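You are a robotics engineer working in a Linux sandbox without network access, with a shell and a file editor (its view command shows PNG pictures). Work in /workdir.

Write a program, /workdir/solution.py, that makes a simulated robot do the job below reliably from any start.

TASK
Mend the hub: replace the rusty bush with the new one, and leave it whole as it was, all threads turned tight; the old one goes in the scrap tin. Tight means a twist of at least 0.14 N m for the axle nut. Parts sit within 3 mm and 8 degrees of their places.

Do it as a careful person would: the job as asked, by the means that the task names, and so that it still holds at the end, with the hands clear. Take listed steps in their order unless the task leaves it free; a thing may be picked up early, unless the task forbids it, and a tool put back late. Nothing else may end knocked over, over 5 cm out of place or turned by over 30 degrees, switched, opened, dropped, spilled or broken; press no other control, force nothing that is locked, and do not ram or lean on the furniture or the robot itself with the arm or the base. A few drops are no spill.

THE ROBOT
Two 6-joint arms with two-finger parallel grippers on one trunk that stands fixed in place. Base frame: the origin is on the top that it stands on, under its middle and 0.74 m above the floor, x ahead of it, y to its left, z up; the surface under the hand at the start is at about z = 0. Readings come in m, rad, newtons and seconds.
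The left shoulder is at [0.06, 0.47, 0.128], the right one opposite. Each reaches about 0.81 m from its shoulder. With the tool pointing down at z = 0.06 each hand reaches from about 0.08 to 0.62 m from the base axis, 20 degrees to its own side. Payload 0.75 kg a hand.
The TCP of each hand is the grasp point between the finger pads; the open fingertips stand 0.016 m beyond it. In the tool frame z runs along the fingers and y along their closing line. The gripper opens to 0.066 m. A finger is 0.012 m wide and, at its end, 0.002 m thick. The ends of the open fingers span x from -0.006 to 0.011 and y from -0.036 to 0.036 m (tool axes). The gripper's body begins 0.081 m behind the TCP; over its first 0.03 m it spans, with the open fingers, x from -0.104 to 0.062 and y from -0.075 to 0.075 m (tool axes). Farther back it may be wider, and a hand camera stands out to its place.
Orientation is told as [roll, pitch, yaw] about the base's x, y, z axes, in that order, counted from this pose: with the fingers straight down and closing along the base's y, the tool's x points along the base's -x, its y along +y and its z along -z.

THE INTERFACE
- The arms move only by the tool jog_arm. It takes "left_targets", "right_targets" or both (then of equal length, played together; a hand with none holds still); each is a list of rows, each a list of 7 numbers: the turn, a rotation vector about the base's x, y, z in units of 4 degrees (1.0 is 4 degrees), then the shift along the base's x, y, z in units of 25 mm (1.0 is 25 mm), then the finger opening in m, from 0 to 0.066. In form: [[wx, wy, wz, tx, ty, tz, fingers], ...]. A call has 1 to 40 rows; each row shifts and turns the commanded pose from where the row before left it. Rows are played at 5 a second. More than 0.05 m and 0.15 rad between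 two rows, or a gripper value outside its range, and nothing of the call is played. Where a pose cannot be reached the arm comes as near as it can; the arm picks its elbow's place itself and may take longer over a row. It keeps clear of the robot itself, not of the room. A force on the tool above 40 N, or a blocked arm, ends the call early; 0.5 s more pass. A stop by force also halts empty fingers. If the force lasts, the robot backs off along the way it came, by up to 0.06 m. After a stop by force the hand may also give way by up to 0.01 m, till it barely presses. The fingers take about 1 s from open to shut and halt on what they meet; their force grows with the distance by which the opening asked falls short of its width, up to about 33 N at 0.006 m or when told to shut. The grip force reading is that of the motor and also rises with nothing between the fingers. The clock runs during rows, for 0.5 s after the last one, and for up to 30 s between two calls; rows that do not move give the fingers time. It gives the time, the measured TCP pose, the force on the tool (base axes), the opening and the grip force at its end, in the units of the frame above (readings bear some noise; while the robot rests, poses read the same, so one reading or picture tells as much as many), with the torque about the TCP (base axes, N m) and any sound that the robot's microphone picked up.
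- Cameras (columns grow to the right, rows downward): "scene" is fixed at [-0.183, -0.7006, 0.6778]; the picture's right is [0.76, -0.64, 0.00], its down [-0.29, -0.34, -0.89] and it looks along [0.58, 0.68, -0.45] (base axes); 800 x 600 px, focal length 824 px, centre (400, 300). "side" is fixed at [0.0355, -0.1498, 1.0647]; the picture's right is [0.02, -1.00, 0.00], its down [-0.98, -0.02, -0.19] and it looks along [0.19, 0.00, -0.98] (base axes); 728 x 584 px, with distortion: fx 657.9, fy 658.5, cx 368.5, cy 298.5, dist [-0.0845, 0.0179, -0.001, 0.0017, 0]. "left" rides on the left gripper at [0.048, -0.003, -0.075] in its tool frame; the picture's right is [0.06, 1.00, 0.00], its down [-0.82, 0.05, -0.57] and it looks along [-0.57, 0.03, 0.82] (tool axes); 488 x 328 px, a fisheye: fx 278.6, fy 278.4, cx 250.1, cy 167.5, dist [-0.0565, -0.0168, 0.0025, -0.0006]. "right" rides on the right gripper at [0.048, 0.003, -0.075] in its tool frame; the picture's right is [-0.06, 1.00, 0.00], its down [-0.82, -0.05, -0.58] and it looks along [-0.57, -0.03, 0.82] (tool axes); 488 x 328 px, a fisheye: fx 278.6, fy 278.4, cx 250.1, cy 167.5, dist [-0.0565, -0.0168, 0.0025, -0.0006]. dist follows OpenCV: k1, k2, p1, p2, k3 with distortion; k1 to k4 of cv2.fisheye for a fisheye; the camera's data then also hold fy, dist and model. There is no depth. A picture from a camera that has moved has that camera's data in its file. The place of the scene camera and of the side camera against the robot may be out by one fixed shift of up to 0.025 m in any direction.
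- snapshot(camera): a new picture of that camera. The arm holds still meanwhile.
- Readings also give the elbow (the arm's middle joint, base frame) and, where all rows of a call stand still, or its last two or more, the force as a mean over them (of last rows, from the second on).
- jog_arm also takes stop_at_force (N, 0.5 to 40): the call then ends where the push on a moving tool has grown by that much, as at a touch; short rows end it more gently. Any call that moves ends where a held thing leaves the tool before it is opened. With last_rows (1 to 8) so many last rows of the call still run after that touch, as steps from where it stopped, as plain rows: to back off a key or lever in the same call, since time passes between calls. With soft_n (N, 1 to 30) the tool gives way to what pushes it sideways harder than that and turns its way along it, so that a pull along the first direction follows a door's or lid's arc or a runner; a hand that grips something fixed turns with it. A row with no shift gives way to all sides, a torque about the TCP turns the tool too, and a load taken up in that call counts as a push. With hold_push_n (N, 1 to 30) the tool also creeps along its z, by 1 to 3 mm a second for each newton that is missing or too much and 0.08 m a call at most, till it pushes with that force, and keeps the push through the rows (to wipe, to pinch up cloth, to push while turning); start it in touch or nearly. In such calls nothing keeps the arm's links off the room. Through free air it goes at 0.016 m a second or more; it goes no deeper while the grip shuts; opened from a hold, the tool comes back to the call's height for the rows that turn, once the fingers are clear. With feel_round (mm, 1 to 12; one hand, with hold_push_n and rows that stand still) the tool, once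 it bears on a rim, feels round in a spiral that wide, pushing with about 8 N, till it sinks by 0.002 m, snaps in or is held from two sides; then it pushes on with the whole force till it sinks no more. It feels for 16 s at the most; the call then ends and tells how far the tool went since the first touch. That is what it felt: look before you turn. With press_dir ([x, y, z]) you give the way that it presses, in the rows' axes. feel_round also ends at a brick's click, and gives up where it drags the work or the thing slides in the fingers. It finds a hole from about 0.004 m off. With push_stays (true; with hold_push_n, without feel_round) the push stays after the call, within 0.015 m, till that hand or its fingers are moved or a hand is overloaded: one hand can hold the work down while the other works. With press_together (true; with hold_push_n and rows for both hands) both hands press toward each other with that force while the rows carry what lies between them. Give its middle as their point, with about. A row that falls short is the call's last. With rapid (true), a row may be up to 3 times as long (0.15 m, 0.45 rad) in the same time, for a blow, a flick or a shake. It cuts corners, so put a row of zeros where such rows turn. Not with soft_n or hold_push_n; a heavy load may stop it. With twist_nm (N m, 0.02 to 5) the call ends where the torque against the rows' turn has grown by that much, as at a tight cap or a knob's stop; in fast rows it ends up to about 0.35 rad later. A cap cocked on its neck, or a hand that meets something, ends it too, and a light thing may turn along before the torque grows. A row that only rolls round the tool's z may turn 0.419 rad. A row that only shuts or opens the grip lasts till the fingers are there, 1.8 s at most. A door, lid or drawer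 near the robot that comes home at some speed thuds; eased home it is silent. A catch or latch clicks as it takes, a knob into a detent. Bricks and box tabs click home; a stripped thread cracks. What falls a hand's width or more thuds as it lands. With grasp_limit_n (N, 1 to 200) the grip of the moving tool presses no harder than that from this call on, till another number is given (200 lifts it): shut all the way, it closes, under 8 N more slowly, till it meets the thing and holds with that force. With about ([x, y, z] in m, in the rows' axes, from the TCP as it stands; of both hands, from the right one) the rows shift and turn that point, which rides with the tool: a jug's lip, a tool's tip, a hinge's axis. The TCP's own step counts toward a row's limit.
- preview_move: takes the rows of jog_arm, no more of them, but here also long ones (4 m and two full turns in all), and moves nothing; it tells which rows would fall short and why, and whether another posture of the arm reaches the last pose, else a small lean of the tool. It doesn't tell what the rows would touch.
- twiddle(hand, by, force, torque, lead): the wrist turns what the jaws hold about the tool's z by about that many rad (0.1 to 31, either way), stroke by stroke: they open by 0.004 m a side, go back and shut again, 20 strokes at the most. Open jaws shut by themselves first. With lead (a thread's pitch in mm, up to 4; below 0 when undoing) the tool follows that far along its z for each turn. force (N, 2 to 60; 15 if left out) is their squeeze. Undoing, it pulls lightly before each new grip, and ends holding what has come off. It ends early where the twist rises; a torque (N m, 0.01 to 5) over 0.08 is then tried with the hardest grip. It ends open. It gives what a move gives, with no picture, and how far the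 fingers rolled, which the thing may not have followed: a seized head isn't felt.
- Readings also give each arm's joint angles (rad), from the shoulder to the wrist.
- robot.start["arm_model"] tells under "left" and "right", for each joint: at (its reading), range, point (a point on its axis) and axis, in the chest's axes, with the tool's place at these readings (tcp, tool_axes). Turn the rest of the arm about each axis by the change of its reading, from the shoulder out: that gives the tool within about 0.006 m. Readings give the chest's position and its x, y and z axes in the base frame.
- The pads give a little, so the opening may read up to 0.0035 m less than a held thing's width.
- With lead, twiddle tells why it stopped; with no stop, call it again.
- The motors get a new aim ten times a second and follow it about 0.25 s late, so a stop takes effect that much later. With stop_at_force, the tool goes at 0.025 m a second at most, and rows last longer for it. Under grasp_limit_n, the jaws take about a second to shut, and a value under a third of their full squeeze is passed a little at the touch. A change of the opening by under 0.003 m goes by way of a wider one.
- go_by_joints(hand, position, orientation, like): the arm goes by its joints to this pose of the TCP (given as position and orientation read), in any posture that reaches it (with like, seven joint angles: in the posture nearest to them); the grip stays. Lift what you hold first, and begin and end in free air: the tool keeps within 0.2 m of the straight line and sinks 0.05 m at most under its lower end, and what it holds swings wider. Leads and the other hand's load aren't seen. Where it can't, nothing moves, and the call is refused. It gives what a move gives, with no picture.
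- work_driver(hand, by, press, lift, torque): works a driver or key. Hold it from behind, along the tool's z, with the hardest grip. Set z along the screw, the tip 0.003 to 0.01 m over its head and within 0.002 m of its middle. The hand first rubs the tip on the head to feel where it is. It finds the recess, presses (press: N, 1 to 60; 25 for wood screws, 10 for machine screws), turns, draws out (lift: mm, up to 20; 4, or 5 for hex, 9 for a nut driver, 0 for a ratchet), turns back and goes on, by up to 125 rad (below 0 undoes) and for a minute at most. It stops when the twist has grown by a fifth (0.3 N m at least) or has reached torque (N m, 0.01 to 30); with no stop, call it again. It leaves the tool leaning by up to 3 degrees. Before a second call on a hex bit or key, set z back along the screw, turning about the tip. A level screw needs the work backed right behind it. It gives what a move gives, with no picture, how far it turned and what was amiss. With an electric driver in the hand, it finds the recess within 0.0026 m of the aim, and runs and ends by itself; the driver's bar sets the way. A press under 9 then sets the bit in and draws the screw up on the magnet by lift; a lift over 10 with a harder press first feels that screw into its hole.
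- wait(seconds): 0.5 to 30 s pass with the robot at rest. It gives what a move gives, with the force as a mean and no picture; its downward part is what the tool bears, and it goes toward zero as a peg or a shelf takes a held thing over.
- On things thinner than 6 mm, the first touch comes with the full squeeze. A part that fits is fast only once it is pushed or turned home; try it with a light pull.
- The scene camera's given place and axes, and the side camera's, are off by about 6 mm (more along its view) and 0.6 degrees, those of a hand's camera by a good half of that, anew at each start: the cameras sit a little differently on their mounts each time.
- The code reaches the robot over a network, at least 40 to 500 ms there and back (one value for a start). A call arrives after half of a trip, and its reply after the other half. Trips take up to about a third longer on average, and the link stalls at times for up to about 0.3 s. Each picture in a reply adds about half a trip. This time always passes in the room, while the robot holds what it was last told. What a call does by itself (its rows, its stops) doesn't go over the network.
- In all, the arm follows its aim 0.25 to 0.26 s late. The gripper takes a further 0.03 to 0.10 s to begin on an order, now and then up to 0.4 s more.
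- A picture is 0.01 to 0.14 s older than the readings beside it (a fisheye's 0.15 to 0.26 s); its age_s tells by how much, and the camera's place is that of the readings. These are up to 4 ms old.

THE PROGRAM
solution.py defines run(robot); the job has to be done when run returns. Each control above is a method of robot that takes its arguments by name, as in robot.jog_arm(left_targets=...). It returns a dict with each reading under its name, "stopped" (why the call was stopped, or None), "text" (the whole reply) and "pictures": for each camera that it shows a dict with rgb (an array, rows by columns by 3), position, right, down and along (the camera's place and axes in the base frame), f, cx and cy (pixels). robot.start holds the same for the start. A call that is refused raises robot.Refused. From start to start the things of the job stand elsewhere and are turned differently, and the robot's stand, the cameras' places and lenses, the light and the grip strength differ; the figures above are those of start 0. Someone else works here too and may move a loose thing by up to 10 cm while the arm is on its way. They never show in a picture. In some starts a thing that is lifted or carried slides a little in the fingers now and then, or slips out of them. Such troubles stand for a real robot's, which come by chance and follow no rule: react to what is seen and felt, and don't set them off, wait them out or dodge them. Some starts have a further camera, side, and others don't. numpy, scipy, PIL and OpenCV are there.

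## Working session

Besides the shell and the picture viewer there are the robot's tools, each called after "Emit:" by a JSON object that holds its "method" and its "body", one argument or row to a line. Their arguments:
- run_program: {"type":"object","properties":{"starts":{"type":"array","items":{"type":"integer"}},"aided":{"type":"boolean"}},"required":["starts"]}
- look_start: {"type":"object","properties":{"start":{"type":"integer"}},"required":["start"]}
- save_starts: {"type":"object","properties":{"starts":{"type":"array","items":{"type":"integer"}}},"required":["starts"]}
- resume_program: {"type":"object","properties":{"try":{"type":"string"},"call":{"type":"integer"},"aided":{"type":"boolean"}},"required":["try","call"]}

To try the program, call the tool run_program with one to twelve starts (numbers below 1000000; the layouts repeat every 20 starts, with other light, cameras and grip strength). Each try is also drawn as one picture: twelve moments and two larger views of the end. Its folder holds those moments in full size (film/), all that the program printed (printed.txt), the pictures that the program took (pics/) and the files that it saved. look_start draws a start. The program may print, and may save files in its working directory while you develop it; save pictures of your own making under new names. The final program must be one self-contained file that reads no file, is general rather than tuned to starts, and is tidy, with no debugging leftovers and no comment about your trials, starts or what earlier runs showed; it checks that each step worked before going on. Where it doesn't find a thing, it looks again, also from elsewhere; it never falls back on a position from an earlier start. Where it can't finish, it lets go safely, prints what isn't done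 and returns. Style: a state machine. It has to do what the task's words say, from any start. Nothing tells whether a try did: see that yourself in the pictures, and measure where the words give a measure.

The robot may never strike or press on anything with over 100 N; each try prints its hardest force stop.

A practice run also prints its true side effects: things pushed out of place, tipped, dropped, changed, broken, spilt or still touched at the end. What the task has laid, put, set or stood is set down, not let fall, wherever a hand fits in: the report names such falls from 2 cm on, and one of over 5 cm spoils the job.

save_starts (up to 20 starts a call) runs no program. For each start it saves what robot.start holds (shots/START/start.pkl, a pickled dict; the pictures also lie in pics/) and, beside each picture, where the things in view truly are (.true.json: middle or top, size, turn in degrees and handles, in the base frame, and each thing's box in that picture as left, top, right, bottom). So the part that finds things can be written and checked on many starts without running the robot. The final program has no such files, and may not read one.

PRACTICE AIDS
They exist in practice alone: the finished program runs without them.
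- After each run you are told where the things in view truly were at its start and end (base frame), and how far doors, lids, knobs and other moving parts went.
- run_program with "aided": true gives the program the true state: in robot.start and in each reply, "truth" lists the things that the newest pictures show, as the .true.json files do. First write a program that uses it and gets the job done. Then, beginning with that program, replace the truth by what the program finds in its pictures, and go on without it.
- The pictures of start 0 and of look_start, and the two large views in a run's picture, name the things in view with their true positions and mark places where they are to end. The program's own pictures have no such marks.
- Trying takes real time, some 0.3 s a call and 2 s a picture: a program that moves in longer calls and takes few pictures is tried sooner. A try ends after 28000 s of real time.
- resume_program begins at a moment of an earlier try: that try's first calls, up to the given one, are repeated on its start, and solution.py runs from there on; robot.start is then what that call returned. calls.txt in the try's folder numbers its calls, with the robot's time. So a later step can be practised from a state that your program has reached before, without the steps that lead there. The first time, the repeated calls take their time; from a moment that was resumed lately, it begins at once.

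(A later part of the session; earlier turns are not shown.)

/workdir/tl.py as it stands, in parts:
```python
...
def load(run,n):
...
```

```bash
cd /workdir && cat src/b_cam.py src/c_models.py
```

```text
class View:
    """One picture of a fisheye hand camera. Pixel centres lie on whole numbers."""

    def __init__(self, picture):
        self.rgb = np.asarray(picture['rgb'])
        self.image = self.rgb.astype(np.float32)
        self.focal = np.array([picture['f'], picture.get('fy', picture['f'])])
        self.middle = np.array([picture['cx'], picture['cy']]) - 0.5
        self.dist = np.asarray(picture['dist'], float)
        self.p = np.array(picture['position'], float)
        axes = np.array([picture['right'], picture['down'], picture['along']], float).T
        self.R = Rotation.from_matrix(axes).as_matrix()
        self.clear = self.lens_mask()

    def lens_mask(self):
        rows, columns = np.indices(self.rgb.shape[:2])
        mask = np.hypot(columns - self.middle[0], rows - self.middle[1]) < 0.88 * self.focal[0]
        mask[:3] = mask[-3:] = mask[:, :3] = mask[:, -3:] = False
        return mask

    @cached_property
    def grain(self):
        """The edges' directions as complex numbers with the angle doubled; faint edges give small ones."""
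        image = cv2.GaussianBlur(self.image, (0, 0), 0.8)
        slope = (cv2.Sobel(image, -1, 1, 0) + 1j * cv2.Sobel(image, -1, 0, 1)) / 8
        return ((slope ** 2).mean(2) / ((np.abs(slope) ** 2).mean(2) + 9) * self.clear).astype(np.complex64)

    def bend(self, angle):
        a, k = angle * angle, self.dist
        return 1 + a * (k[0] + a * (k[1] + a * (k[2] + a * k[3])))

    def pixel(self, X):
        """Pixels of points given in the camera's axes."""
        r = np.hypot(X[..., 0], X[..., 1]) + 1e-12
        angle = np.minimum(np.arctan2(r, X[..., 2]), 1.4)
        return X[..., :2] * (angle * self.bend(angle) / r)[..., None] * self.focal + self.middle

    def project(self, P):
        return self.pixel((P - self.p) @ self.R)

    def ray(self, uv):
        xy = (np.asarray(uv, float) - self.middle) / self.focal
        r = np.hypot(xy[..., 0], xy[..., 1]) + 1e-12
        angle = r
        for _ in range(12):
            angle = r / self.bend(angle)
        return np.concatenate([xy * (np.sin(angle) / r)[..., None], np.cos(angle)[..., None]], -1) @ self.R.T

    def on_level(self, uv, z):
        ray = self.ray(uv)
        return self.p + ray * ((z - self.p[2]) / ray[..., 2])[..., None]

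    def sees(self, uv):
        rows, columns = self.clear.shape
        at = np.clip(np.round(uv), 0, [columns - 1, rows - 1]).astype(int)
        return self.clear[at[..., 1], at[..., 0]]

    def cover(self, P):
        """Leave out the pixels behind a thing with these points."""
        hull = cv2.convexHull(np.round(self.project(P)).astype(np.int32))
        mask = cv2.fillConvexPoly(np.zeros(self.clear.shape, np.uint8), hull, 1)
        self.clear &= cv2.dilate(mask, np.ones((7, 7), np.uint8)) == 0
        self.__dict__.pop('grain', None)

    def colours(self, uv, image=None):
        flat = np.asarray(uv, np.float32).reshape(-1, 2)
        count = len(flat)
        flat = np.resize(flat, (-(-count // 512), 512, 2))
        out = cv2.remap(self.image if image is None else image, flat[..., 0], flat[..., 1],
                        cv2.INTER_CUBIC, borderMode=cv2.BORDER_REPLICATE)
        return out.reshape((-1,) + out.shape[2:])[:count].reshape(np.shape(uv)[:-1] + out.shape[2:])

    def normals(self, P, N, T):
        """Pixels of edge points and the edge's normals there, on the side of N."""
        uv = self.project(P)
        t = unit(self.project(P + T * 1e-4) - uv)
        n = np.stack([t[:, 1], -t[:, 0]], 1)
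        return uv, n * np.where(((self.project(P + N * 1e-4) - uv) * n).sum(1) < 0, -1, 1)[:, None]

    def edges(self, uv, n, reach, sign=0):
        """Offset, strength and polarity of the best edge along each normal; the sign LINE asks for a bright line."""
        s = np.arange(-reach - 2.5, reach + 2.51, 0.5)
        t = np.stack([-n[:, 1], n[:, 0]], 1)
        across = uv[:, None] + n[:, None] * s[None, :, None]
        profile = sum(self.colours(across + t[:, None] * k) for k in (-0.7, 0, 0.7)) / 3
        slope, s, sign = profile[:, 4:-2] - profile[:, 2:-4], s[3:-3], np.reshape(sign, (-1, 1))
        before, middle, after = profile[:, :-6].mean(2), profile[:, 3:-3].mean(2), profile[:, 6:].mean(2)
        line = np.where(middle > np.maximum(before, after), middle - (before + after) / 2, 0)
        g = np.where(sign == LINE, line, np.where(slope.mean(2) * sign >= 0, np.sqrt((slope ** 2).mean(2)), 0))
        peak = (g[:, 1:-1] >= g[:, :-2]) & (g[:, 1:-1] > g[:, 2:])
        best = np.argmax(np.where(peak, g[:, 1:-1] * np.exp(-0.5 * (s[1:-1] / reach) ** 2), 0), 1) + 1
        row = np.arange(len(uv))
        a, b, c = g[row, best - 1], g[row, best], g[row, best + 1]
        offset = s[best] + 0.5 * np.clip(0.5 * (a - c) / np.minimum(a - 2 * b + c, -1e-6), -1, 1)
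        return offset, np.where(peak.any(1), b, 0), np.sign(slope[row, best].mean(1)) * (sign[:, 0] != LINE)


def finger_edges(gap):
    """Points, outward normals and tangents of the fingers' outlines, in tool axes."""
    P, N, T = [], [], []
    for side in (-1, 1):
        near, far, root, outer, back = (np.array([x, side * (gap / 2 / MM + y), z]) * MM for x, y, z in (
            (9.0, 0.05, 16.07), (-1.5, 0.05, 16.07), (-14.85, 2.98, -30), (9.0, -0.4, 16.07), (15.55, 12.17, -15)))
        for a, b, normal, share in ((near, far, [0, -side, 0], np.linspace(0.25, 0.75, 8)),
                                    (far, root, [0, -side, 0], np.linspace(0.06, 0.95, 24)),
                                    (outer, back, [0, side, 0], np.linspace(0.08, 0.95, 20))):
            P.append(a + (b - a) * share[:, None])
            N.append(np.tile(normal, (len(share), 1)))
            T.append(np.tile(unit(b - a), (len(share), 1)))
    return np.concatenate(P), np.concatenate(N), np.concatenate(T)


def finger_mask(view, tool, gap):
    """The pixels that the fingers cover."""
    mask = np.zeros(view.clear.shape, np.uint8)
    for side in (-1, 1):
        corners = np.array([(-27, 5.6, -72), (-1.5, 0, 16), (9, 0, 16), (17, 15, -22), (27, 17, -27),
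                            (29, 40, -30), (29, 60, -60), (10, 40, -72)]) * MM
        corners[:, 1] = side * (corners[:, 1] + gap / 2)
        rim = np.concatenate([np.linspace(a, b, 8) for a, b in zip(corners, np.roll(corners, -1, 0))])
        cv2.fillPoly(mask, [np.round(view.project(tool.place(rim))).astype(np.int32)], 1)
    return cv2.dilate(mask, np.ones((5, 5), np.uint8)) > 0


def fit_mount(view, mount, gap):
    """The camera's true place and axes in the tool frame, from the fingers' outlines."""
    P, N, T = finger_edges(gap)
    x = np.zeros(6)

    def place(x):
        view.p, view.R = mount.p + x[:3] * MM, mount.R @ turn(x[3:] * MM)
        return view.project(P)

    for reach in (20, 12, 6, 3, 2):
        place(x)
        uv, n = view.normals(P, N, T)
        offset, strength, _ = view.edges(uv, n, reach, 1)
        seen, ok = uv + n * offset[:, None], strength > 6
        x = least_squares(lambda x: np.r_[((place(x) - seen) * n).sum(1)[ok] / 0.5, x / [3, 3, 5, 4, 4, 4]],
                          x, loss='cauchy', f_scale=max(1.0, reach / 3)).x
    share = np.mean(ok & (np.abs(((place(x) - seen) * n).sum(1)) < 0.6))
    return Fit(view.p, view.R, share)


BOARD = 0.012
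HUB_TOP = 0.092
BUSH_TOP = 0.102
PLATE = 0.110
BOSS_TOP = 0.125
NUT_SEAT = 0.139
NUT_FREE = 0.1465
AXLE_TOP = 0.154
PIN_CIRCLE = 0.03625
TIN_TOP = 0.04
FINE = ((3, None), (2, None), (1.5, None))


def circle(radius, z, count, centre=(0, 0), first=0.0, side=1):
    """Points, normals and tangents of a level circle; side -1 makes it a hole."""
    a = first + np.arange(count) * 2 * np.pi / count
    N = np.stack([np.cos(a), np.sin(a), 0 * a], 1)
    return N * radius + [centre[0], centre[1], z], N * side, np.cross(UP, N)


def polygon(corners, shares):
    step = np.roll(corners, -1, 0) - corners
    T = np.tile(unit(step), (len(shares), 1))
    return np.concatenate([corners + step * share for share in shares]), np.cross(T, UP), T


def hexagon(radius, z, centre=(0, 0), shares=(0.2, 0.4, 0.6, 0.8)):
    return polygon(circle(radius, z, 6, centre)[0], shares)


class Shape:
    """The edges of a thing in its own frame, each as (points, kind, name, polarity).

    The kind tells when an edge shows: 'flat' with the top face, 'top' where the wall below it faces away, 'foot' where
    the wall above it faces the camera, 'rim' in either case. Polarity 1 means brighter along the normal.
    Blocks are upright cylinders (x, y, radius, low, high) that hide edges.
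    """

    def __init__(self, edges, blocks=()):
        self.P, self.N, self.T = (np.concatenate([edge[0][k] for edge in edges]) for k in range(3))
        self.kind, self.name, self.sign = (np.concatenate([[edge[k]] * len(edge[0][0]) for edge in edges])
                                           for k in (1, 2, 3))
        self.kinds = [self.kind == kind for kind in ('flat', 'top', 'foot', 'rim')]
        self.blocks = blocks

    def visible(self, eye):
        sight = unit(eye - self.P)
        above, facing = sight[:, 2] > 0.25, (sight * self.N).sum(1) > 0.05
        ok = np.select(self.kinds, [above, above & ~facing, facing, above | facing], False)
        for x, y, radius, low, high in self.blocks:
            for z in np.linspace(low, high, 8):
                Q = self.P + sight * ((z - self.P[:, 2]) / sight[:, 2])[:, None]
                ok &= (z < self.P[:, 2] + 0.002) | (np.hypot(Q[:, 0] - x, Q[:, 1] - y) > radius)
        return ok


def seat_of(k):
    return PIN_CIRCLE * toward((k + 0.5) * np.pi / 2)


def sprocket_shape():
    """The sprocket about the middle of its plate's top, without what the axle and its parts may hide."""
    corners = [radius * toward(2.46 * DEG + k * 2 * np.pi / 34 + width / 2 / radius) for k in range(34)
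               for radius, width in ((0.06414, -0.0055), (0.069, -0.0039), (0.069, 0.0039), (0.06414, 0.0055))]
    edges = [(polygon(np.array(corners), (0.5,)), 'top', 'teeth', 0),
             (circle(0.0205, 0.015, 36), 'top', 'boss', 0), (circle(0.0205, 0, 36), 'foot', 'boss', 0)]
    for k in range(4):
        edges.append((circle(0.007, 0, 12, 0.04914 * toward(k * np.pi / 2), side=-1), 'top', 'holes', 0))
        edges.append((hexagon(0.00658, 0.0017, seat_of(k), (0.35, 0.65)), 'flat', 'bolts', 0))
    return Shape(edges, [(0, 0, 0.0204, 0.001, 0.015), (0, 0, 0.012, 0.015, AXLE_TOP - PLATE)])


def spinning_sprocket_shape():
    """Those of its edges that do not depend on how it is spun."""
    P, N, T = circle(0.0665, 0, 60)
    return Shape([((P, T, N), 'flat', 'flanks', 0), (circle(0.069, 0, 60), 'top', 'tips', 0),
                  (circle(0.06414, 0, 60), 'top', 'roots', 0), (circle(0.0205, 0.015, 24), 'rim', 'boss', 0)])


SPROCKET, SPINNING_SPROCKET = sprocket_shape(), spinning_sprocket_shape()


def hub_shape(rusty=None, empty=None):
    """The bare hub about the middle of its bushes' tops."""
    edges = [(circle(0.05455, -0.01, 90), 'rim', 'rim', -1), (circle(0.0628, -0.0292, 90), 'foot', 'flange', -1),
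             (circle(0.0158, 0.001, 30), 'foot', 'collar', -1), (circle(0.0043, 0.0515, 14), 'flat', 'axle', 0)]
    blocks = [(0, 0, 0.006, 0.002, 0.049), (0, 0, 0.0156, -0.009, 0.001)]
    for k in range(4):
        centre = seat_of(k)[:2]
        if k == empty:
            edges.append((circle(0.0134, -0.0103, 36, centre, side=-1), 'foot', 'socket', -1))
            continue
        edges.append((circle(0.013, -0.0103, 28, centre), 'foot', 'feet', 1))
        if k == rusty:
            edges.append((circle(0.013, 0, 28, centre), 'top', 'rust', 1))
        else:
            edges.append((circle(0.0114, 0, 28, centre), 'flat', 'rings', 1))
            edges.append((circle(0.006, 0, 20, centre), 'flat', 'rings', LINE))
        blocks.append((*centre, 0.0128, -0.009, 0))
    return Shape(edges, blocks)


def barrel_shape(radius, height):
    """A part on its side: its ends, and the streaks that light draws along its wall."""
    streaks = [circle(radius, -depth, 24) for depth in np.linspace(0.2, 0.8, 4) * height]
    return Shape([((P, N, np.tile(UP, (len(P), 1))), 'foot', 'wall', 0) for P, N, _ in streaks]
                 + [(circle(radius, -height, 36), 'foot', 'foot', 0), (circle(radius, 0, 36), 'rim', 'rim', 0)])


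class Fit:
    """A thing's pose, with the share of its visible edge points that a picture bears out."""

    def __init__(self, p, R, share=0.0):
        self.p, self.R, self.share = np.array(p, float), R, share

    @property
    def yaw(self):
        return heading(self.R[:, 0])

    @property
    def tilt(self):
        return float(np.arccos(np.clip(self.R[2, 2], -1, 1)))

    @property
    def lies(self):
        return self.tilt > 45 * DEG

    def place(self, points):
        return points @ self.R.T + self.p

    def __matmul__(self, other):
        return Fit(self.place(other.p), self.R @ other.R)

    def inverse(self):
        return Fit(-self.p @ self.R, self.R.T)

    def shifted(self, step):
        return Fit(self.p + step, self.R)

    def spun(self, angle):
        return Fit(self.p, about_z(angle) @ self.R)


def outline(view, shape, fit, use):
    return view.normals(fit.place(shape.P[use]), shape.N[use] @ fit.R.T, shape.T[use] @ fit.R.T)


def fit_shape(view, shape, guess, stages, shift=0.01, tilt=0.05, spin=0.1, level=None, anchor=None):
    """Pull a shape onto the picture's edges. Stages are (reach in px, edge names or None for all).

    shift, level (height), tilt and spin say how far the pose is expected to lie from anchor (or guess).
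    """
    anchor = anchor or guess
    spread = np.array([shift, shift, level or shift, tilt, tilt, spin, 0.15])
    x = np.r_[guess.p - anchor.p, turn_vector(guess.R @ anchor.R.T), 0] / spread

    def pose(x):
        return Fit(anchor.p + x[:3] * spread[:3], turn(x[3:6] * spread[3:6]) @ anchor.R)

    for reach, names in stages:
        fit = pose(x)
        use = shape.visible((view.p - fit.p) @ fit.R) & view.sees(view.project(fit.place(shape.P)))
        if names:
            use &= np.isin(shape.name, names)
        if use.sum() < 8:
            return fit
        uv, n = outline(view, shape, fit, use)
        offset, strength, polarity = view.edges(uv, n, reach, shape.sign[use])
        seen, ok = uv + n * offset[:, None], strength > 2.5
        weight = ok * np.sqrt(np.minimum(strength / 10, 1))

        def miss(x):
            return ((view.project(pose(x).place(shape.P[use])) - seen) * n).sum(1) + x[6] * spread[6] * polarity

        scale = max(0.4, reach / 4)
        for _ in range(5):
            r = miss(x)
            J = np.stack([(miss(x + step) - r) / 1e-3 for step in np.eye(7) * 1e-3], 1)
            w = weight ** 2 / (1 + (r / scale) ** 2) / (2 * scale) ** 2
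            x = x - np.linalg.solve(J.T @ (J * w[:, None]) + np.eye(7), J.T @ (w * r) + x)
    fit = pose(x)
    fit.share = np.sum(ok & (np.abs(miss(x)) < 0.7)) / max(use.sum(), len(use) / 5)
    return fit


def slide(view, shape, guess, reach, step=1):
    """The guess, shifted at its height by up to reach px to where the edges' directions suit it best, and that score."""
    use = shape.visible((view.p - guess.p) @ guess.R)
    if not use.any():
        return Fit(guess.p, guess.R)
    uv, n = outline(view, shape, guess, use)
    shifts = np.arange(-reach, reach + 1, step)
    rows, columns = view.clear.shape
    u = np.clip(np.round(uv[:, 0]).astype(int)[:, None, None] + shifts[None, None], 0, columns - 1)
    v = np.clip(np.round(uv[:, 1]).astype(int)[:, None, None] + shifts[None, :, None], 0, rows - 1)
    suits = (((n[:, 0] - 1j * n[:, 1]) ** 2)[:, None, None] * view.grain[v, u]).real
    scores = np.array([suits[shape.name[use] == name].mean(0) for name in np.unique(shape.name[use])])
    score = (scores.mean(0) + scores.min(0)) / 2
    row, column = np.unravel_index(score.argmax(), score.shape)
    p = view.on_level(view.project(guess.p) + shifts[[column, row]], guess.p[2])
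    return Fit(p, guess.R, score.max())


def agreement(view, shape, places, axes, blur):
    """How well the edges' directions, spread by blur px, suit the shape at each of many like poses."""
    use = shape.visible((view.p - places[0]) @ axes[0])
    P, T = (points[use] @ axes.transpose(0, 2, 1) for points in (shape.P, shape.T))
    uv = view.project(P + places[:, None])
    t = unit(view.project(P + places[:, None] + T * 1e-4) - uv)
    grain = view.colours(uv, cv2.GaussianBlur(view.grain[..., None].view(np.float32), (0, 0), blur))
    suits = ((t[..., 1] + 1j * t[..., 0]) ** 2 * (grain[..., 0] + 1j * grain[..., 1])).real
    return sum(suits[:, shape.name[use] == name].mean(1) for name in np.unique(shape.name[use])) / 4


def best(fits):
    return max(fits, key=lambda fit: fit.share)


def grid(centre, half, step, heights=(0.0,)):
    axis = np.arange(-half, half + step / 2, step)
    return np.stack(np.meshgrid(axis, axis, heights), -1).reshape(-1, 3) + centre


def toothed(view, places, axes, blur):
    """How much busier the picture is on the ring of teeth than just inside it, for a sprocket at each of many poses."""
    busy = cv2.GaussianBlur(np.abs(view.grain), (0, 0), blur)
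    teeth, plate = (view.colours(view.project(circle(radius, 0, 50)[0] @ axes.transpose(0, 2, 1) + places[:, None]), busy)
                    for radius in (0.0665, 0.059))
    return (teeth - plate).mean(1)


def find_sprocket(view, guess, radius, tilt, spin):
    """The best fit of the sprocket within radius of the guess, and tilted and spun from it by up to these angles."""
    sight = guess.p - view.p
    across = np.array([view.R[:, 0], unit(np.cross(sight, view.R[:, 0])), unit(sight)])
    pixels = view.focal[0] / np.linalg.norm(sight)
    random, x = np.random.default_rng(0), np.zeros((1, 6))
    for blur, scale in ((0.002, 1), (0.0015, 0.3), (0.00125, 0.15), (0.001, 0.08)):
        steps = random.uniform(-scale, scale, (1500, 6)) * [radius, radius, 0.015, tilt, tilt, 0]
        x = np.vstack([x, random.choice(x, len(steps)) + steps])
        places, axes = guess.p + x[:, :3] @ across, guess.R @ Rotation.from_rotvec(x[:, 3:]).as_matrix()
        score = toothed(view, places, axes, blur * pixels)
        if scale < 1:
            score += agreement(view, SPINNING_SPROCKET, places, axes, blur * pixels)
        order = np.argsort(-score)[:30]
        x = x[order]
    spins = np.array([about_z(angle) for angle in np.arange(-spin, spin, 1.5 * DEG)])
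    rough = [guess]
    for k in order[::10]:
        score = agreement(view, SPROCKET, np.tile(places[k], (len(spins), 1)), axes[k] @ spins, 2)
        rough.append(Fit(places[k], axes[k] @ spins[score.argmax()]))
    plain = ('holes', 'bolts', 'boss')
    fit = best(fit_shape(view, SPROCKET, fit, ((5, plain), (3, plain), (2, plain)), tilt=0.06) for fit in rough)
    quarters = (0, np.pi / 2) if spin >= np.pi / 4 else (0,)
    return best(fit_shape(view, SPROCKET, Fit(fit.p, fit.R @ about_z(angle)), FINE) for angle in quarters)
```

```bash
cd /workdir && cat src/dev.py ed.py sm.py tl.py x_t.py; ls runs | tail -20
```

```text
import pickle, os
np.set_printoptions(precision=4, suppress=True, linewidth=200)
RESUME = None
_look = Arm.look
_n = [0]
def _dev_look(self):
    v = _look(self)
    d = {k: x for k, x in v.__dict__.items() if k in ('focal', 'middle', 'dist', 'p', 'R')}
    d['clear'] = np.packbits(v.clear)
    pr = lambda f: f and (f.p, f.R)
    pickle.dump(dict(view=d, arm=self.name, tool=pr(self.tool), hold=pr(self.hold) if self.part else None, part=getattr(self.part, 'name', None), q=self.q, state={k: x for k, x in self.rig.state.items() if k not in ('pictures', 'text', 'arm_model')}, shift=self.shift, offsets=self.offsets, mount=pr(self.mount),
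                     hub=pr(_job[0].hub), socket=_job[0].socket, poses={p.name: pr(p.pose) for p in _job[0].parts}), open(f'snap{_n[0]:03d}.pkl', 'wb'))
    cv2.imwrite(f'snap{_n[0]:03d}.png', v.rgb[..., ::-1]); v.number = _n[0]; _n[0] += 1
    return v
Arm.look = _dev_look
_call = Rig.call
_c = [0]
_job = [None]
def angles(R): return np.round(np.degrees(Rotation.from_matrix(R @ FINGERS_DOWN).as_euler('xyz')), 1)
def change(a, b): return f'{np.round((a.p - b.p) * 1000, 1)} {np.round(turn_vector(a.R @ b.R.T) / DEG, 1)}'
def _dev_call(self, control, **a):
    r = _call(self, control, **a); _c[0] += 1
    h = a.get('hand') or a.get('camera') or ('left' if 'left_targets' in a else 'right')
    if h not in ('left', 'right'): h = 'left'
    s = self.state; arm = getattr(self, h)
    extra = {k: v for k, v in r.items() if not k.startswith(('left', 'right', 'chest', 'stops so')) and k not in ('stopped', 'text', 'time', 'pictures', 'truth', 'taken')}
    with open('trace.txt', 'a') as f:
        if control == 'snapshot': print(_c[0], f'snap{_n[0]}', h[0], file=f)
        else: print(_c[0], f"{s['time']:.0f}", h[0], np.round(arm.tool.p * 1000, 1), angles(arm.tool.R), 'F', np.round(s[h + '_contact_force']).astype(int), 'Tz', s[h + '_torque'][2], 'gap', round(s[h + '_finger_gap'] * 1000, 1),
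              {k: v for k, v in a.items() if 'targets' not in k and k not in ('hand', 'camera', 'position', 'orientation')} or '', (r.get('stopped') or '')[:90], extra or '', 'OUT OF REACH ' + r['text'][-300:] if 'out of reach' in r['text'] else '', file=f)
    return r
Rig.call = _dev_call
_follow = Arm.follow
def _dev_follow(self, path, free=True):
    d = dict(call=_c[0] + 1, arm=self.name, before=self.q, path=np.array(path), bias=self.bias.copy(), free=free, part=getattr(self.part, 'name', None), goal=self.pose(path[-1]).p)
    r = _follow(self, path, free)
    d.update(after=self.q, p=self.tool.p, F=self.value('contact_force'), T=self.value('torque'), done=r)
    with open('moves.pkl', 'ab') as f: pickle.dump(d, f)
    return r
Arm.follow = _dev_follow
def note(*a):
    with open('trace.txt', 'a') as f: print('   #', *a, file=f)
def say(*a):
    print(f'[{_c[0]}]', *a); note(*a)
_init = Job.__init__
def _dev_init(self, robot):
    _init(self, robot); _job[0] = self
Job.__init__ = _dev_init
def _pack(job):
    pr = lambda f: f and (f.p, f.R)
    plain = lambda o: {k: (('fit', pr(v)) if isinstance(v, Fit) else ('part', job.parts.index(v)) if isinstance(v, Part) else ('arm', v.name) if isinstance(v, Arm) else ('raw', v))
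                       for k, v in o.__dict__.items() if not isinstance(v, (Rig, Kinematics, Shape, tuple))}
    return dict(job=plain(job), parts=[{k: v for k, v in plain(p).items() if k in ('pose', 'seated', 'spot')} for p in job.parts], arms=[plain(a) for a in job.arms], start=job.rig._start, c=_c[0], n=_n[0])
def _unpack(job, d):
    def put(o, items):
        for k, (kind, v) in items.items():
            setattr(o, k, Fit(*v) if kind == 'fit' else job.parts[v] if kind == 'part' else getattr(job, v) if kind == 'arm' else v)
    put(job, d['job'])
    for o, items in zip(job.parts + job.arms, d['parts'] + d['arms']): put(o, items)
    _c[0], _n[0] = d['c'], d['n']
def checkpoint(job, state):
    _job[0] = job
    note('=====', state, 'at call', _c[0])
    d = _pack(job); d['state'] = state
    pickle.dump(d, open(f'ck{_c[0]:04d}_{state}.pkl', 'wb'))
def run(robot):
    if RESUME:
        import glob
        d = pickle.load(open(glob.glob(f'/workdir/runs/{RESUME[0]}*/ck{RESUME[1]:04d}_*.pkl')[0], 'rb'))
        class Proxy:
            start = d['start']
            def __getattr__(self, k): return getattr(robot, k)
        job = Job(Proxy()); job.rig._start = d['start']; _unpack(job, d)
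        job.rig.state.update(robot.start)
        for a in job.arms: a.update()
        _job[0] = job
        if 'experiment' in globals(): return experiment(job)
        return job.work(RESUME[2] if len(RESUME) > 2 else d['state'])
    job = Job(robot); job.rig._start = dict(robot.start); _job[0] = job
    job.rig._start['pictures'] = {k: v for k, v in robot.start['pictures'].items() if k in ('left', 'right')}
    note('mount', job.left.mount.share, job.right.mount.share)
    if 'experiment' in globals(): return experiment(job)
    job.work()
def sub(f,a,b,n=1):
    f='/workdir/src/'+f
    s=open(f).read(); assert s.count(a)==n,(f,a,s.count(a)); open(f,'w').write(s.replace(a,b))
def between(f,a,b,new):
    f='/workdir/src/'+f
    s=open(f).read(); assert s.count(a)==1,(f,a,s.count(a)); i=s.index(a); j=s.index(b,i+1) if b else len(s); open(f,'w').write(s[:i]+new+s[j:])
import sys,glob,re,os
for d in sorted(glob.glob(f'/workdir/runs/{sys.argv[1]}*')):
    L=open(d+'/trace.txt').read().split('\n')
    print('==',os.path.basename(d))
    st=[re.search(r'===== (\w+) at call (\d+)',l).groups() for l in L if '=====' in l]
    print('  ',' '.join(f"{a.replace('take_off','off').replace('_','')[:9]}@{b}" for a,b in st))
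    for key in ('twists','seen height','lowered','lift','seated','rust '):
        x=[l.strip()[2:] for l in L if l.strip().startswith('# '+key) or key=='seated' and '# nut seated' in l]
        if key=='lowered': x=[re.search(r'\[(.*?)\]',l).group(1).split()[-1] for l in x]
        if key=='lift': x=[l.split()[1]+'/'+l.strip(']').split()[-1] for l in x]
        if key=='seated': x=[' '.join(l.split('[')[0].split()[-2:]) for l in x]
        if key=='twists': x=[' '.join(l.strip('] ').split()[-5:]) for l in x]
        if key=='seen height': x=[l.split()[-1] for l in x]
        print('  ',key+':',' | '.join(x))
    low=[(l.strip()[2:34]) for l in L if re.match(r'\s+# (hub|in hand|recognise|nut) ',l) and (m:=re.search(r' (\d\.\d+) ',l)) and float(m.group(1))<0.65]
    print('   low:',low[:12])
    g=[re.search(r'\[(.*?)\]',l).group(1).split() for l in L if '# grip' in l]
    if g: print('   grip worst xy %.1f z %.1f..%.1f'%(max((float(a)**2+float(b)**2)**.5 for a,b,c in g),min(float(c) for a,b,c in g),max(float(c) for a,b,c in g)),len(g))
import pickle, numpy as np, cv2, sys, glob, os, time
np.set_printoptions(precision=4, suppress=True, linewidth=200)
src=''.join(open('/workdir/src/'+f).read() for f in sorted(os.listdir('/workdir/src')) if f.endswith('.py') and f!='dev.py')
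exec(compile(src,'solution','exec'),globals())
from mont import mont
def note(*a): print('   #',*a)
def change(a, b): return f'{np.round((a.p - b.p) * 1000, 1)} {np.round(turn_vector(a.R @ b.R.T) / DEG, 1)}'
def rundir(run):
    return sorted(glob.glob(f'/workdir/runs/{run}' if 'start' in run else f'/workdir/runs/{run}*'))[0] if not run.startswith('/') else run
def load(run,n):
    f=f'{rundir(run)}/snap{n:03d}'
    d=pickle.load(open(f+'.pkl','rb'))
    v=View.__new__(View); v.__dict__.update(d['view'])
    if not hasattr(v,'rgb'):
        v.rgb=cv2.imread(f+'.png')[...,::-1].copy(); v.clear=np.unpackbits(v.clear).reshape(v.rgb.shape[:2])>0
    v.image=v.rgb.astype(np.float32); v.meta=d
    v.truth={t['name']:t for t in d['state'].get('truth',[])}
    return v
def moves(run):
    out=[]
    with open(rundir(run)+'/moves.pkl','rb') as f:
        while True:
            try: out.append(pickle.load(f))
            except EOFError: return out
def canvas(v,k=4):
    return cv2.resize(v.rgb[...,::-1],None,fx=k,fy=k,interpolation=cv2.INTER_CUBIC)
def dots(im,v,P,col=(0,255,0),k=4,r=1):
    for u in v.project(np.asarray(P)):
        cv2.circle(im,(int(round(((u[0]+.5)*k-.5)*16)),int(round(((u[1]+.5)*k-.5)*16))),int(r*16),col,-1,cv2.LINE_AA,4)
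def draw(im,v,shape,f,col=(0,255,0),k=4,r=1):
    use=shape.visible((v.p-f.p)@f.R)
    dots(im,v,shape.P[use]@f.R.T+f.p,col,k,r)
def crop(im,v,p,half,k=4):
    u=((v.project(np.asarray(p))+.5)*k).astype(int); h=half*k
    pad=cv2.copyMakeBorder(im,h,h,h,h,cv2.BORDER_CONSTANT); u=np.clip(u,0,[im.shape[1],im.shape[0]])
    return pad[u[1]:u[1]+2*h,u[0]:u[0]+2*h].copy()
def label(im,t):
    cv2.putText(im,str(t),(3,14),0,.45,(0,0,0),3); cv2.putText(im,str(t),(3,14),0,.45,(255,255,255),1); return im
def loadjob(run, call=None):
    dev=open('/workdir/src/dev.py').read(); exec(dev[dev.index('def _unpack'):dev.index('def checkpoint')],globals()); globals().update(_c=[0],_n=[0])
    d=pickle.load(open(sorted(glob.glob(f'{rundir(run)}/ck{"" if call is None else "%04d"%call}*.pkl'))[-1],'rb'))
    class P: start=d['start']
    job=Job(P()); _unpack(job,d); return job
def experiment(job):
    arm, nut = job.right, job.nut
    for k in range(3):
        job.sight_nut(job.visit_hub(arm)); nut.seated = True
        job.reach_for_nut(arm); job.grip_nut(arm, 0.5)
        came = job.lift(arm, nut)
        say('came', came)
        if not came: return
        arm.move(arm.tool.shifted(UP * 0.012))
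        job.insert(arm)
        job.sight_nut(job.visit_hub(arm))
        say('height', job.nut_height())
026_start13
027_start13
028_start13
029_start10
029_start14
029_start7
029_start8
030_start13
031_start13
032_start14
032_start16
032_start7
032_start8
033_start0
033_start1
033_start14
033_start16
033_start2
033_start3
034_start14
```

```bash
cd /workdir && ls runs/033_start14 | grep -v snap | head -60; ls runs/034_start14 | grep -v snap; cat runs/033_start14/printed.txt | cut -c1-300 | head -60; python3 sm.py 033_start14
```

```text
calls.txt
ck0000_survey.pkl
ck0011_find_loose_things.pkl
ck0022_take_off_nut.pkl
ck0128_take_off_spacer.pkl
ck0159_take_off_sprocket.pkl
ck0189_find_rusty_bush.pkl
ck0192_scrap_rusty_bush.pkl
ck0223_fit_new_bush.pkl
ck0272_fit_sprocket.pkl
ck0321_fit_spacer.pkl
ck0357_fit_nut.pkl
ck0399_fit_nut.pkl
ck0419_fit_nut.pkl
ck0480_run_nut_down.pkl
ck0587_run_nut_down.pkl
ck0693_run_nut_down.pkl
ck0799_run_nut_down.pkl
ck0910_run_nut_down.pkl
ck1019_run_nut_down.pkl
ck1118_run_nut_down.pkl
film
film.png
moves.pkl
pics
printed.txt
solution.py
trace.txt
calls.txt
film
film.png
moves.pkl
pics
printed.txt
solution.py
trace.txt
[398] fit_nut: the axle nut does not show on its seat
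[417] fit_nut: the axle nut slipped out
[585] run_nut_down: the nut does not run down
[691] run_nut_down: the nut does not run down
[797] run_nut_down: the nut does not run down
[908] run_nut_down: the nut does not run down
[1017] run_nut_down: the nut does not run down
[1116] run_nut_down: the nut does not run down
[1226] run_nut_down: the nut does not run down
The hub is not mended: the step "run nut down" and those after it are not done.
== 033_start14
   survey@0 findloose@11 offnut@22 offspacer@128 offsprock@159 findrusty@189 scraprust@192 fitnewbus@223 fitsprock@272 fitspacer@321 fitnut@357 fitnut@399 fitnut@419 runnutdow@480 runnutdow@587 runnutdow@693 runnutdow@799 runnutdow@910 runnutdow@1019 runnutdow@1118
   twists: 
   seen height: 3.1 | -6.4
   lowered: -4.8 | -9. | -7.8 | 2. | 14.6 | -0.4 | -2.6 | -0.8 | 7.8 | 1.7 | -7.6
   lift: 1.3/2.4 | 0.2/2.5 | 0.6/1.4 | 1.9/-1.6 | 4.1/-2.9 | 6.3/-3.9 | 1.8/-5.0 | -0.5/-5.3 | 3.3/-0.9 | 2.5/-1.0 | -0.1/-3.3 | 0.5/-3.9 | -0.5/-1.1 | -0.5/-2.1 | -0.4/-1.5 | 0.7/-0.8 | 1.2/-2.1 | 3.2/-1.6 | 3.2/-0.9
   seated: bush 1.0 | sprocket 0.97 | spacer 0.6 | seated 0.37 | seated 0.19 | seated 0.93
   rust : rust [ 0.17 -0.07 -0.06 -0.05]
   low: ['nut seated 0.37 [ -0.1  -0.1 -10', 'recognise axle nut 0.58 [-2.8 -4', 'nut seated 0.19 [-0.  -0.1 -9.4]', 'recognise axle nut 0.22 [-11.   ', 'recognise axle nut 0.25 [-11.1  ', 'recognise axle nut 0.39 [-6.3 -7', 'recognise axle nut 0.37 [-3.9 -2', 'recognise axle nut 0.43 [ 5.7 11', 'recognise axle nut 0.36 [-0.  -4', 'recognise axle nut 0.31 [-2.1 -0', 'recognise axle nut 0.47 [-4.7  9', 'nut 0.64 [ 0.  -0.1  2.9] 21']
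   grip worst xy 1.8 z -1.7..2.9 108
```

```bash
cd /workdir && python3 -c "
import pickle
T=pickle.load(open('shots/14/T.pkl','rb'))
for k,v in (T.items() if isinstance(T,dict) else enumerate(T)): print(k,v)
" | cut -c1-420
```

```text
rear wheel hub {'name': 'rear wheel hub', 'centre': [0.316, -0.073, 0.083], 'size': [0.15, 0.14, 0.142], 'yaw': -99.0, 'tilt': 0, 'foot_top_z': [0.012, 0.154], 'box': [84, 32, 197, 143]}
bush {'name': 'bush', 'centre': [0.254, 0.079, 0.024], 'size': [0.026, 0.026, 0.024], 'yaw': -39.0, 'tilt': 0, 'foot_top_z': [0.012, 0.036], 'box': [232, 24, 254, 45]}
gold sprocket {'name': 'gold sprocket', 'centre': [0.316, -0.073, 0.105], 'size': [0.138, 0.138, 0.041], 'yaw': -99.0, 'tilt': 0, 'foot_top_z': [0.084, 0.125], 'box': [66, 44, 177, 149]}
axle spacer {'name': 'axle spacer', 'centre': [0.316, -0.073, 0.132], 'size': [0.022, 0.022, 0.014], 'yaw': -99.0, 'tilt': 0, 'foot_top_z': [0.125, 0.139], 'box': [97, 107, 118, 130]}
axle nut {'name': 'axle nut', 'centre': [0.316, -0.073, 0.144], 'size': [0.022, 0.019, 0.011], 'yaw': -99.0, 'tilt': 0, 'foot_top_z': [0.139, 0.15], 'box': [91, 114, 112, 134]}
tin {'name': 'tin', 'top': [0.37, 0.212, 0.016], 'size': [0.104, 0.079], 'yaw': -91.0}
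grey job board {'name': 'grey job board', 'centre': [0.337, 0.028, 0.01], 'size': [0.58, 0.27, 0.02], 'yaw': -91.0, 'tilt': 0, 'foot_top_z': [0.0, 0.02], 'box': [28, 14, 428, 176]}
scrap tin {'name': 'scrap tin', 'centre': [0.37, 0.212, 0.027], 'size': [0.11, 0.085, 0.03], 'yaw': -91.0, 'tilt': 0, 'foot_top_z': [0.012, 0.042], 'box': [301, 81, 385, 148]}
rear hub leaflet {'name': 'rear hub leaflet', 'centre': [0.594, 0.014, 0.133], 'size': [0.42, 0.193, 0.265], 'yaw': -90.0, 'tilt': 0, 'foot_top_z': [0.0, 0.265], 'box': [70, 178, 377, 357]}
```

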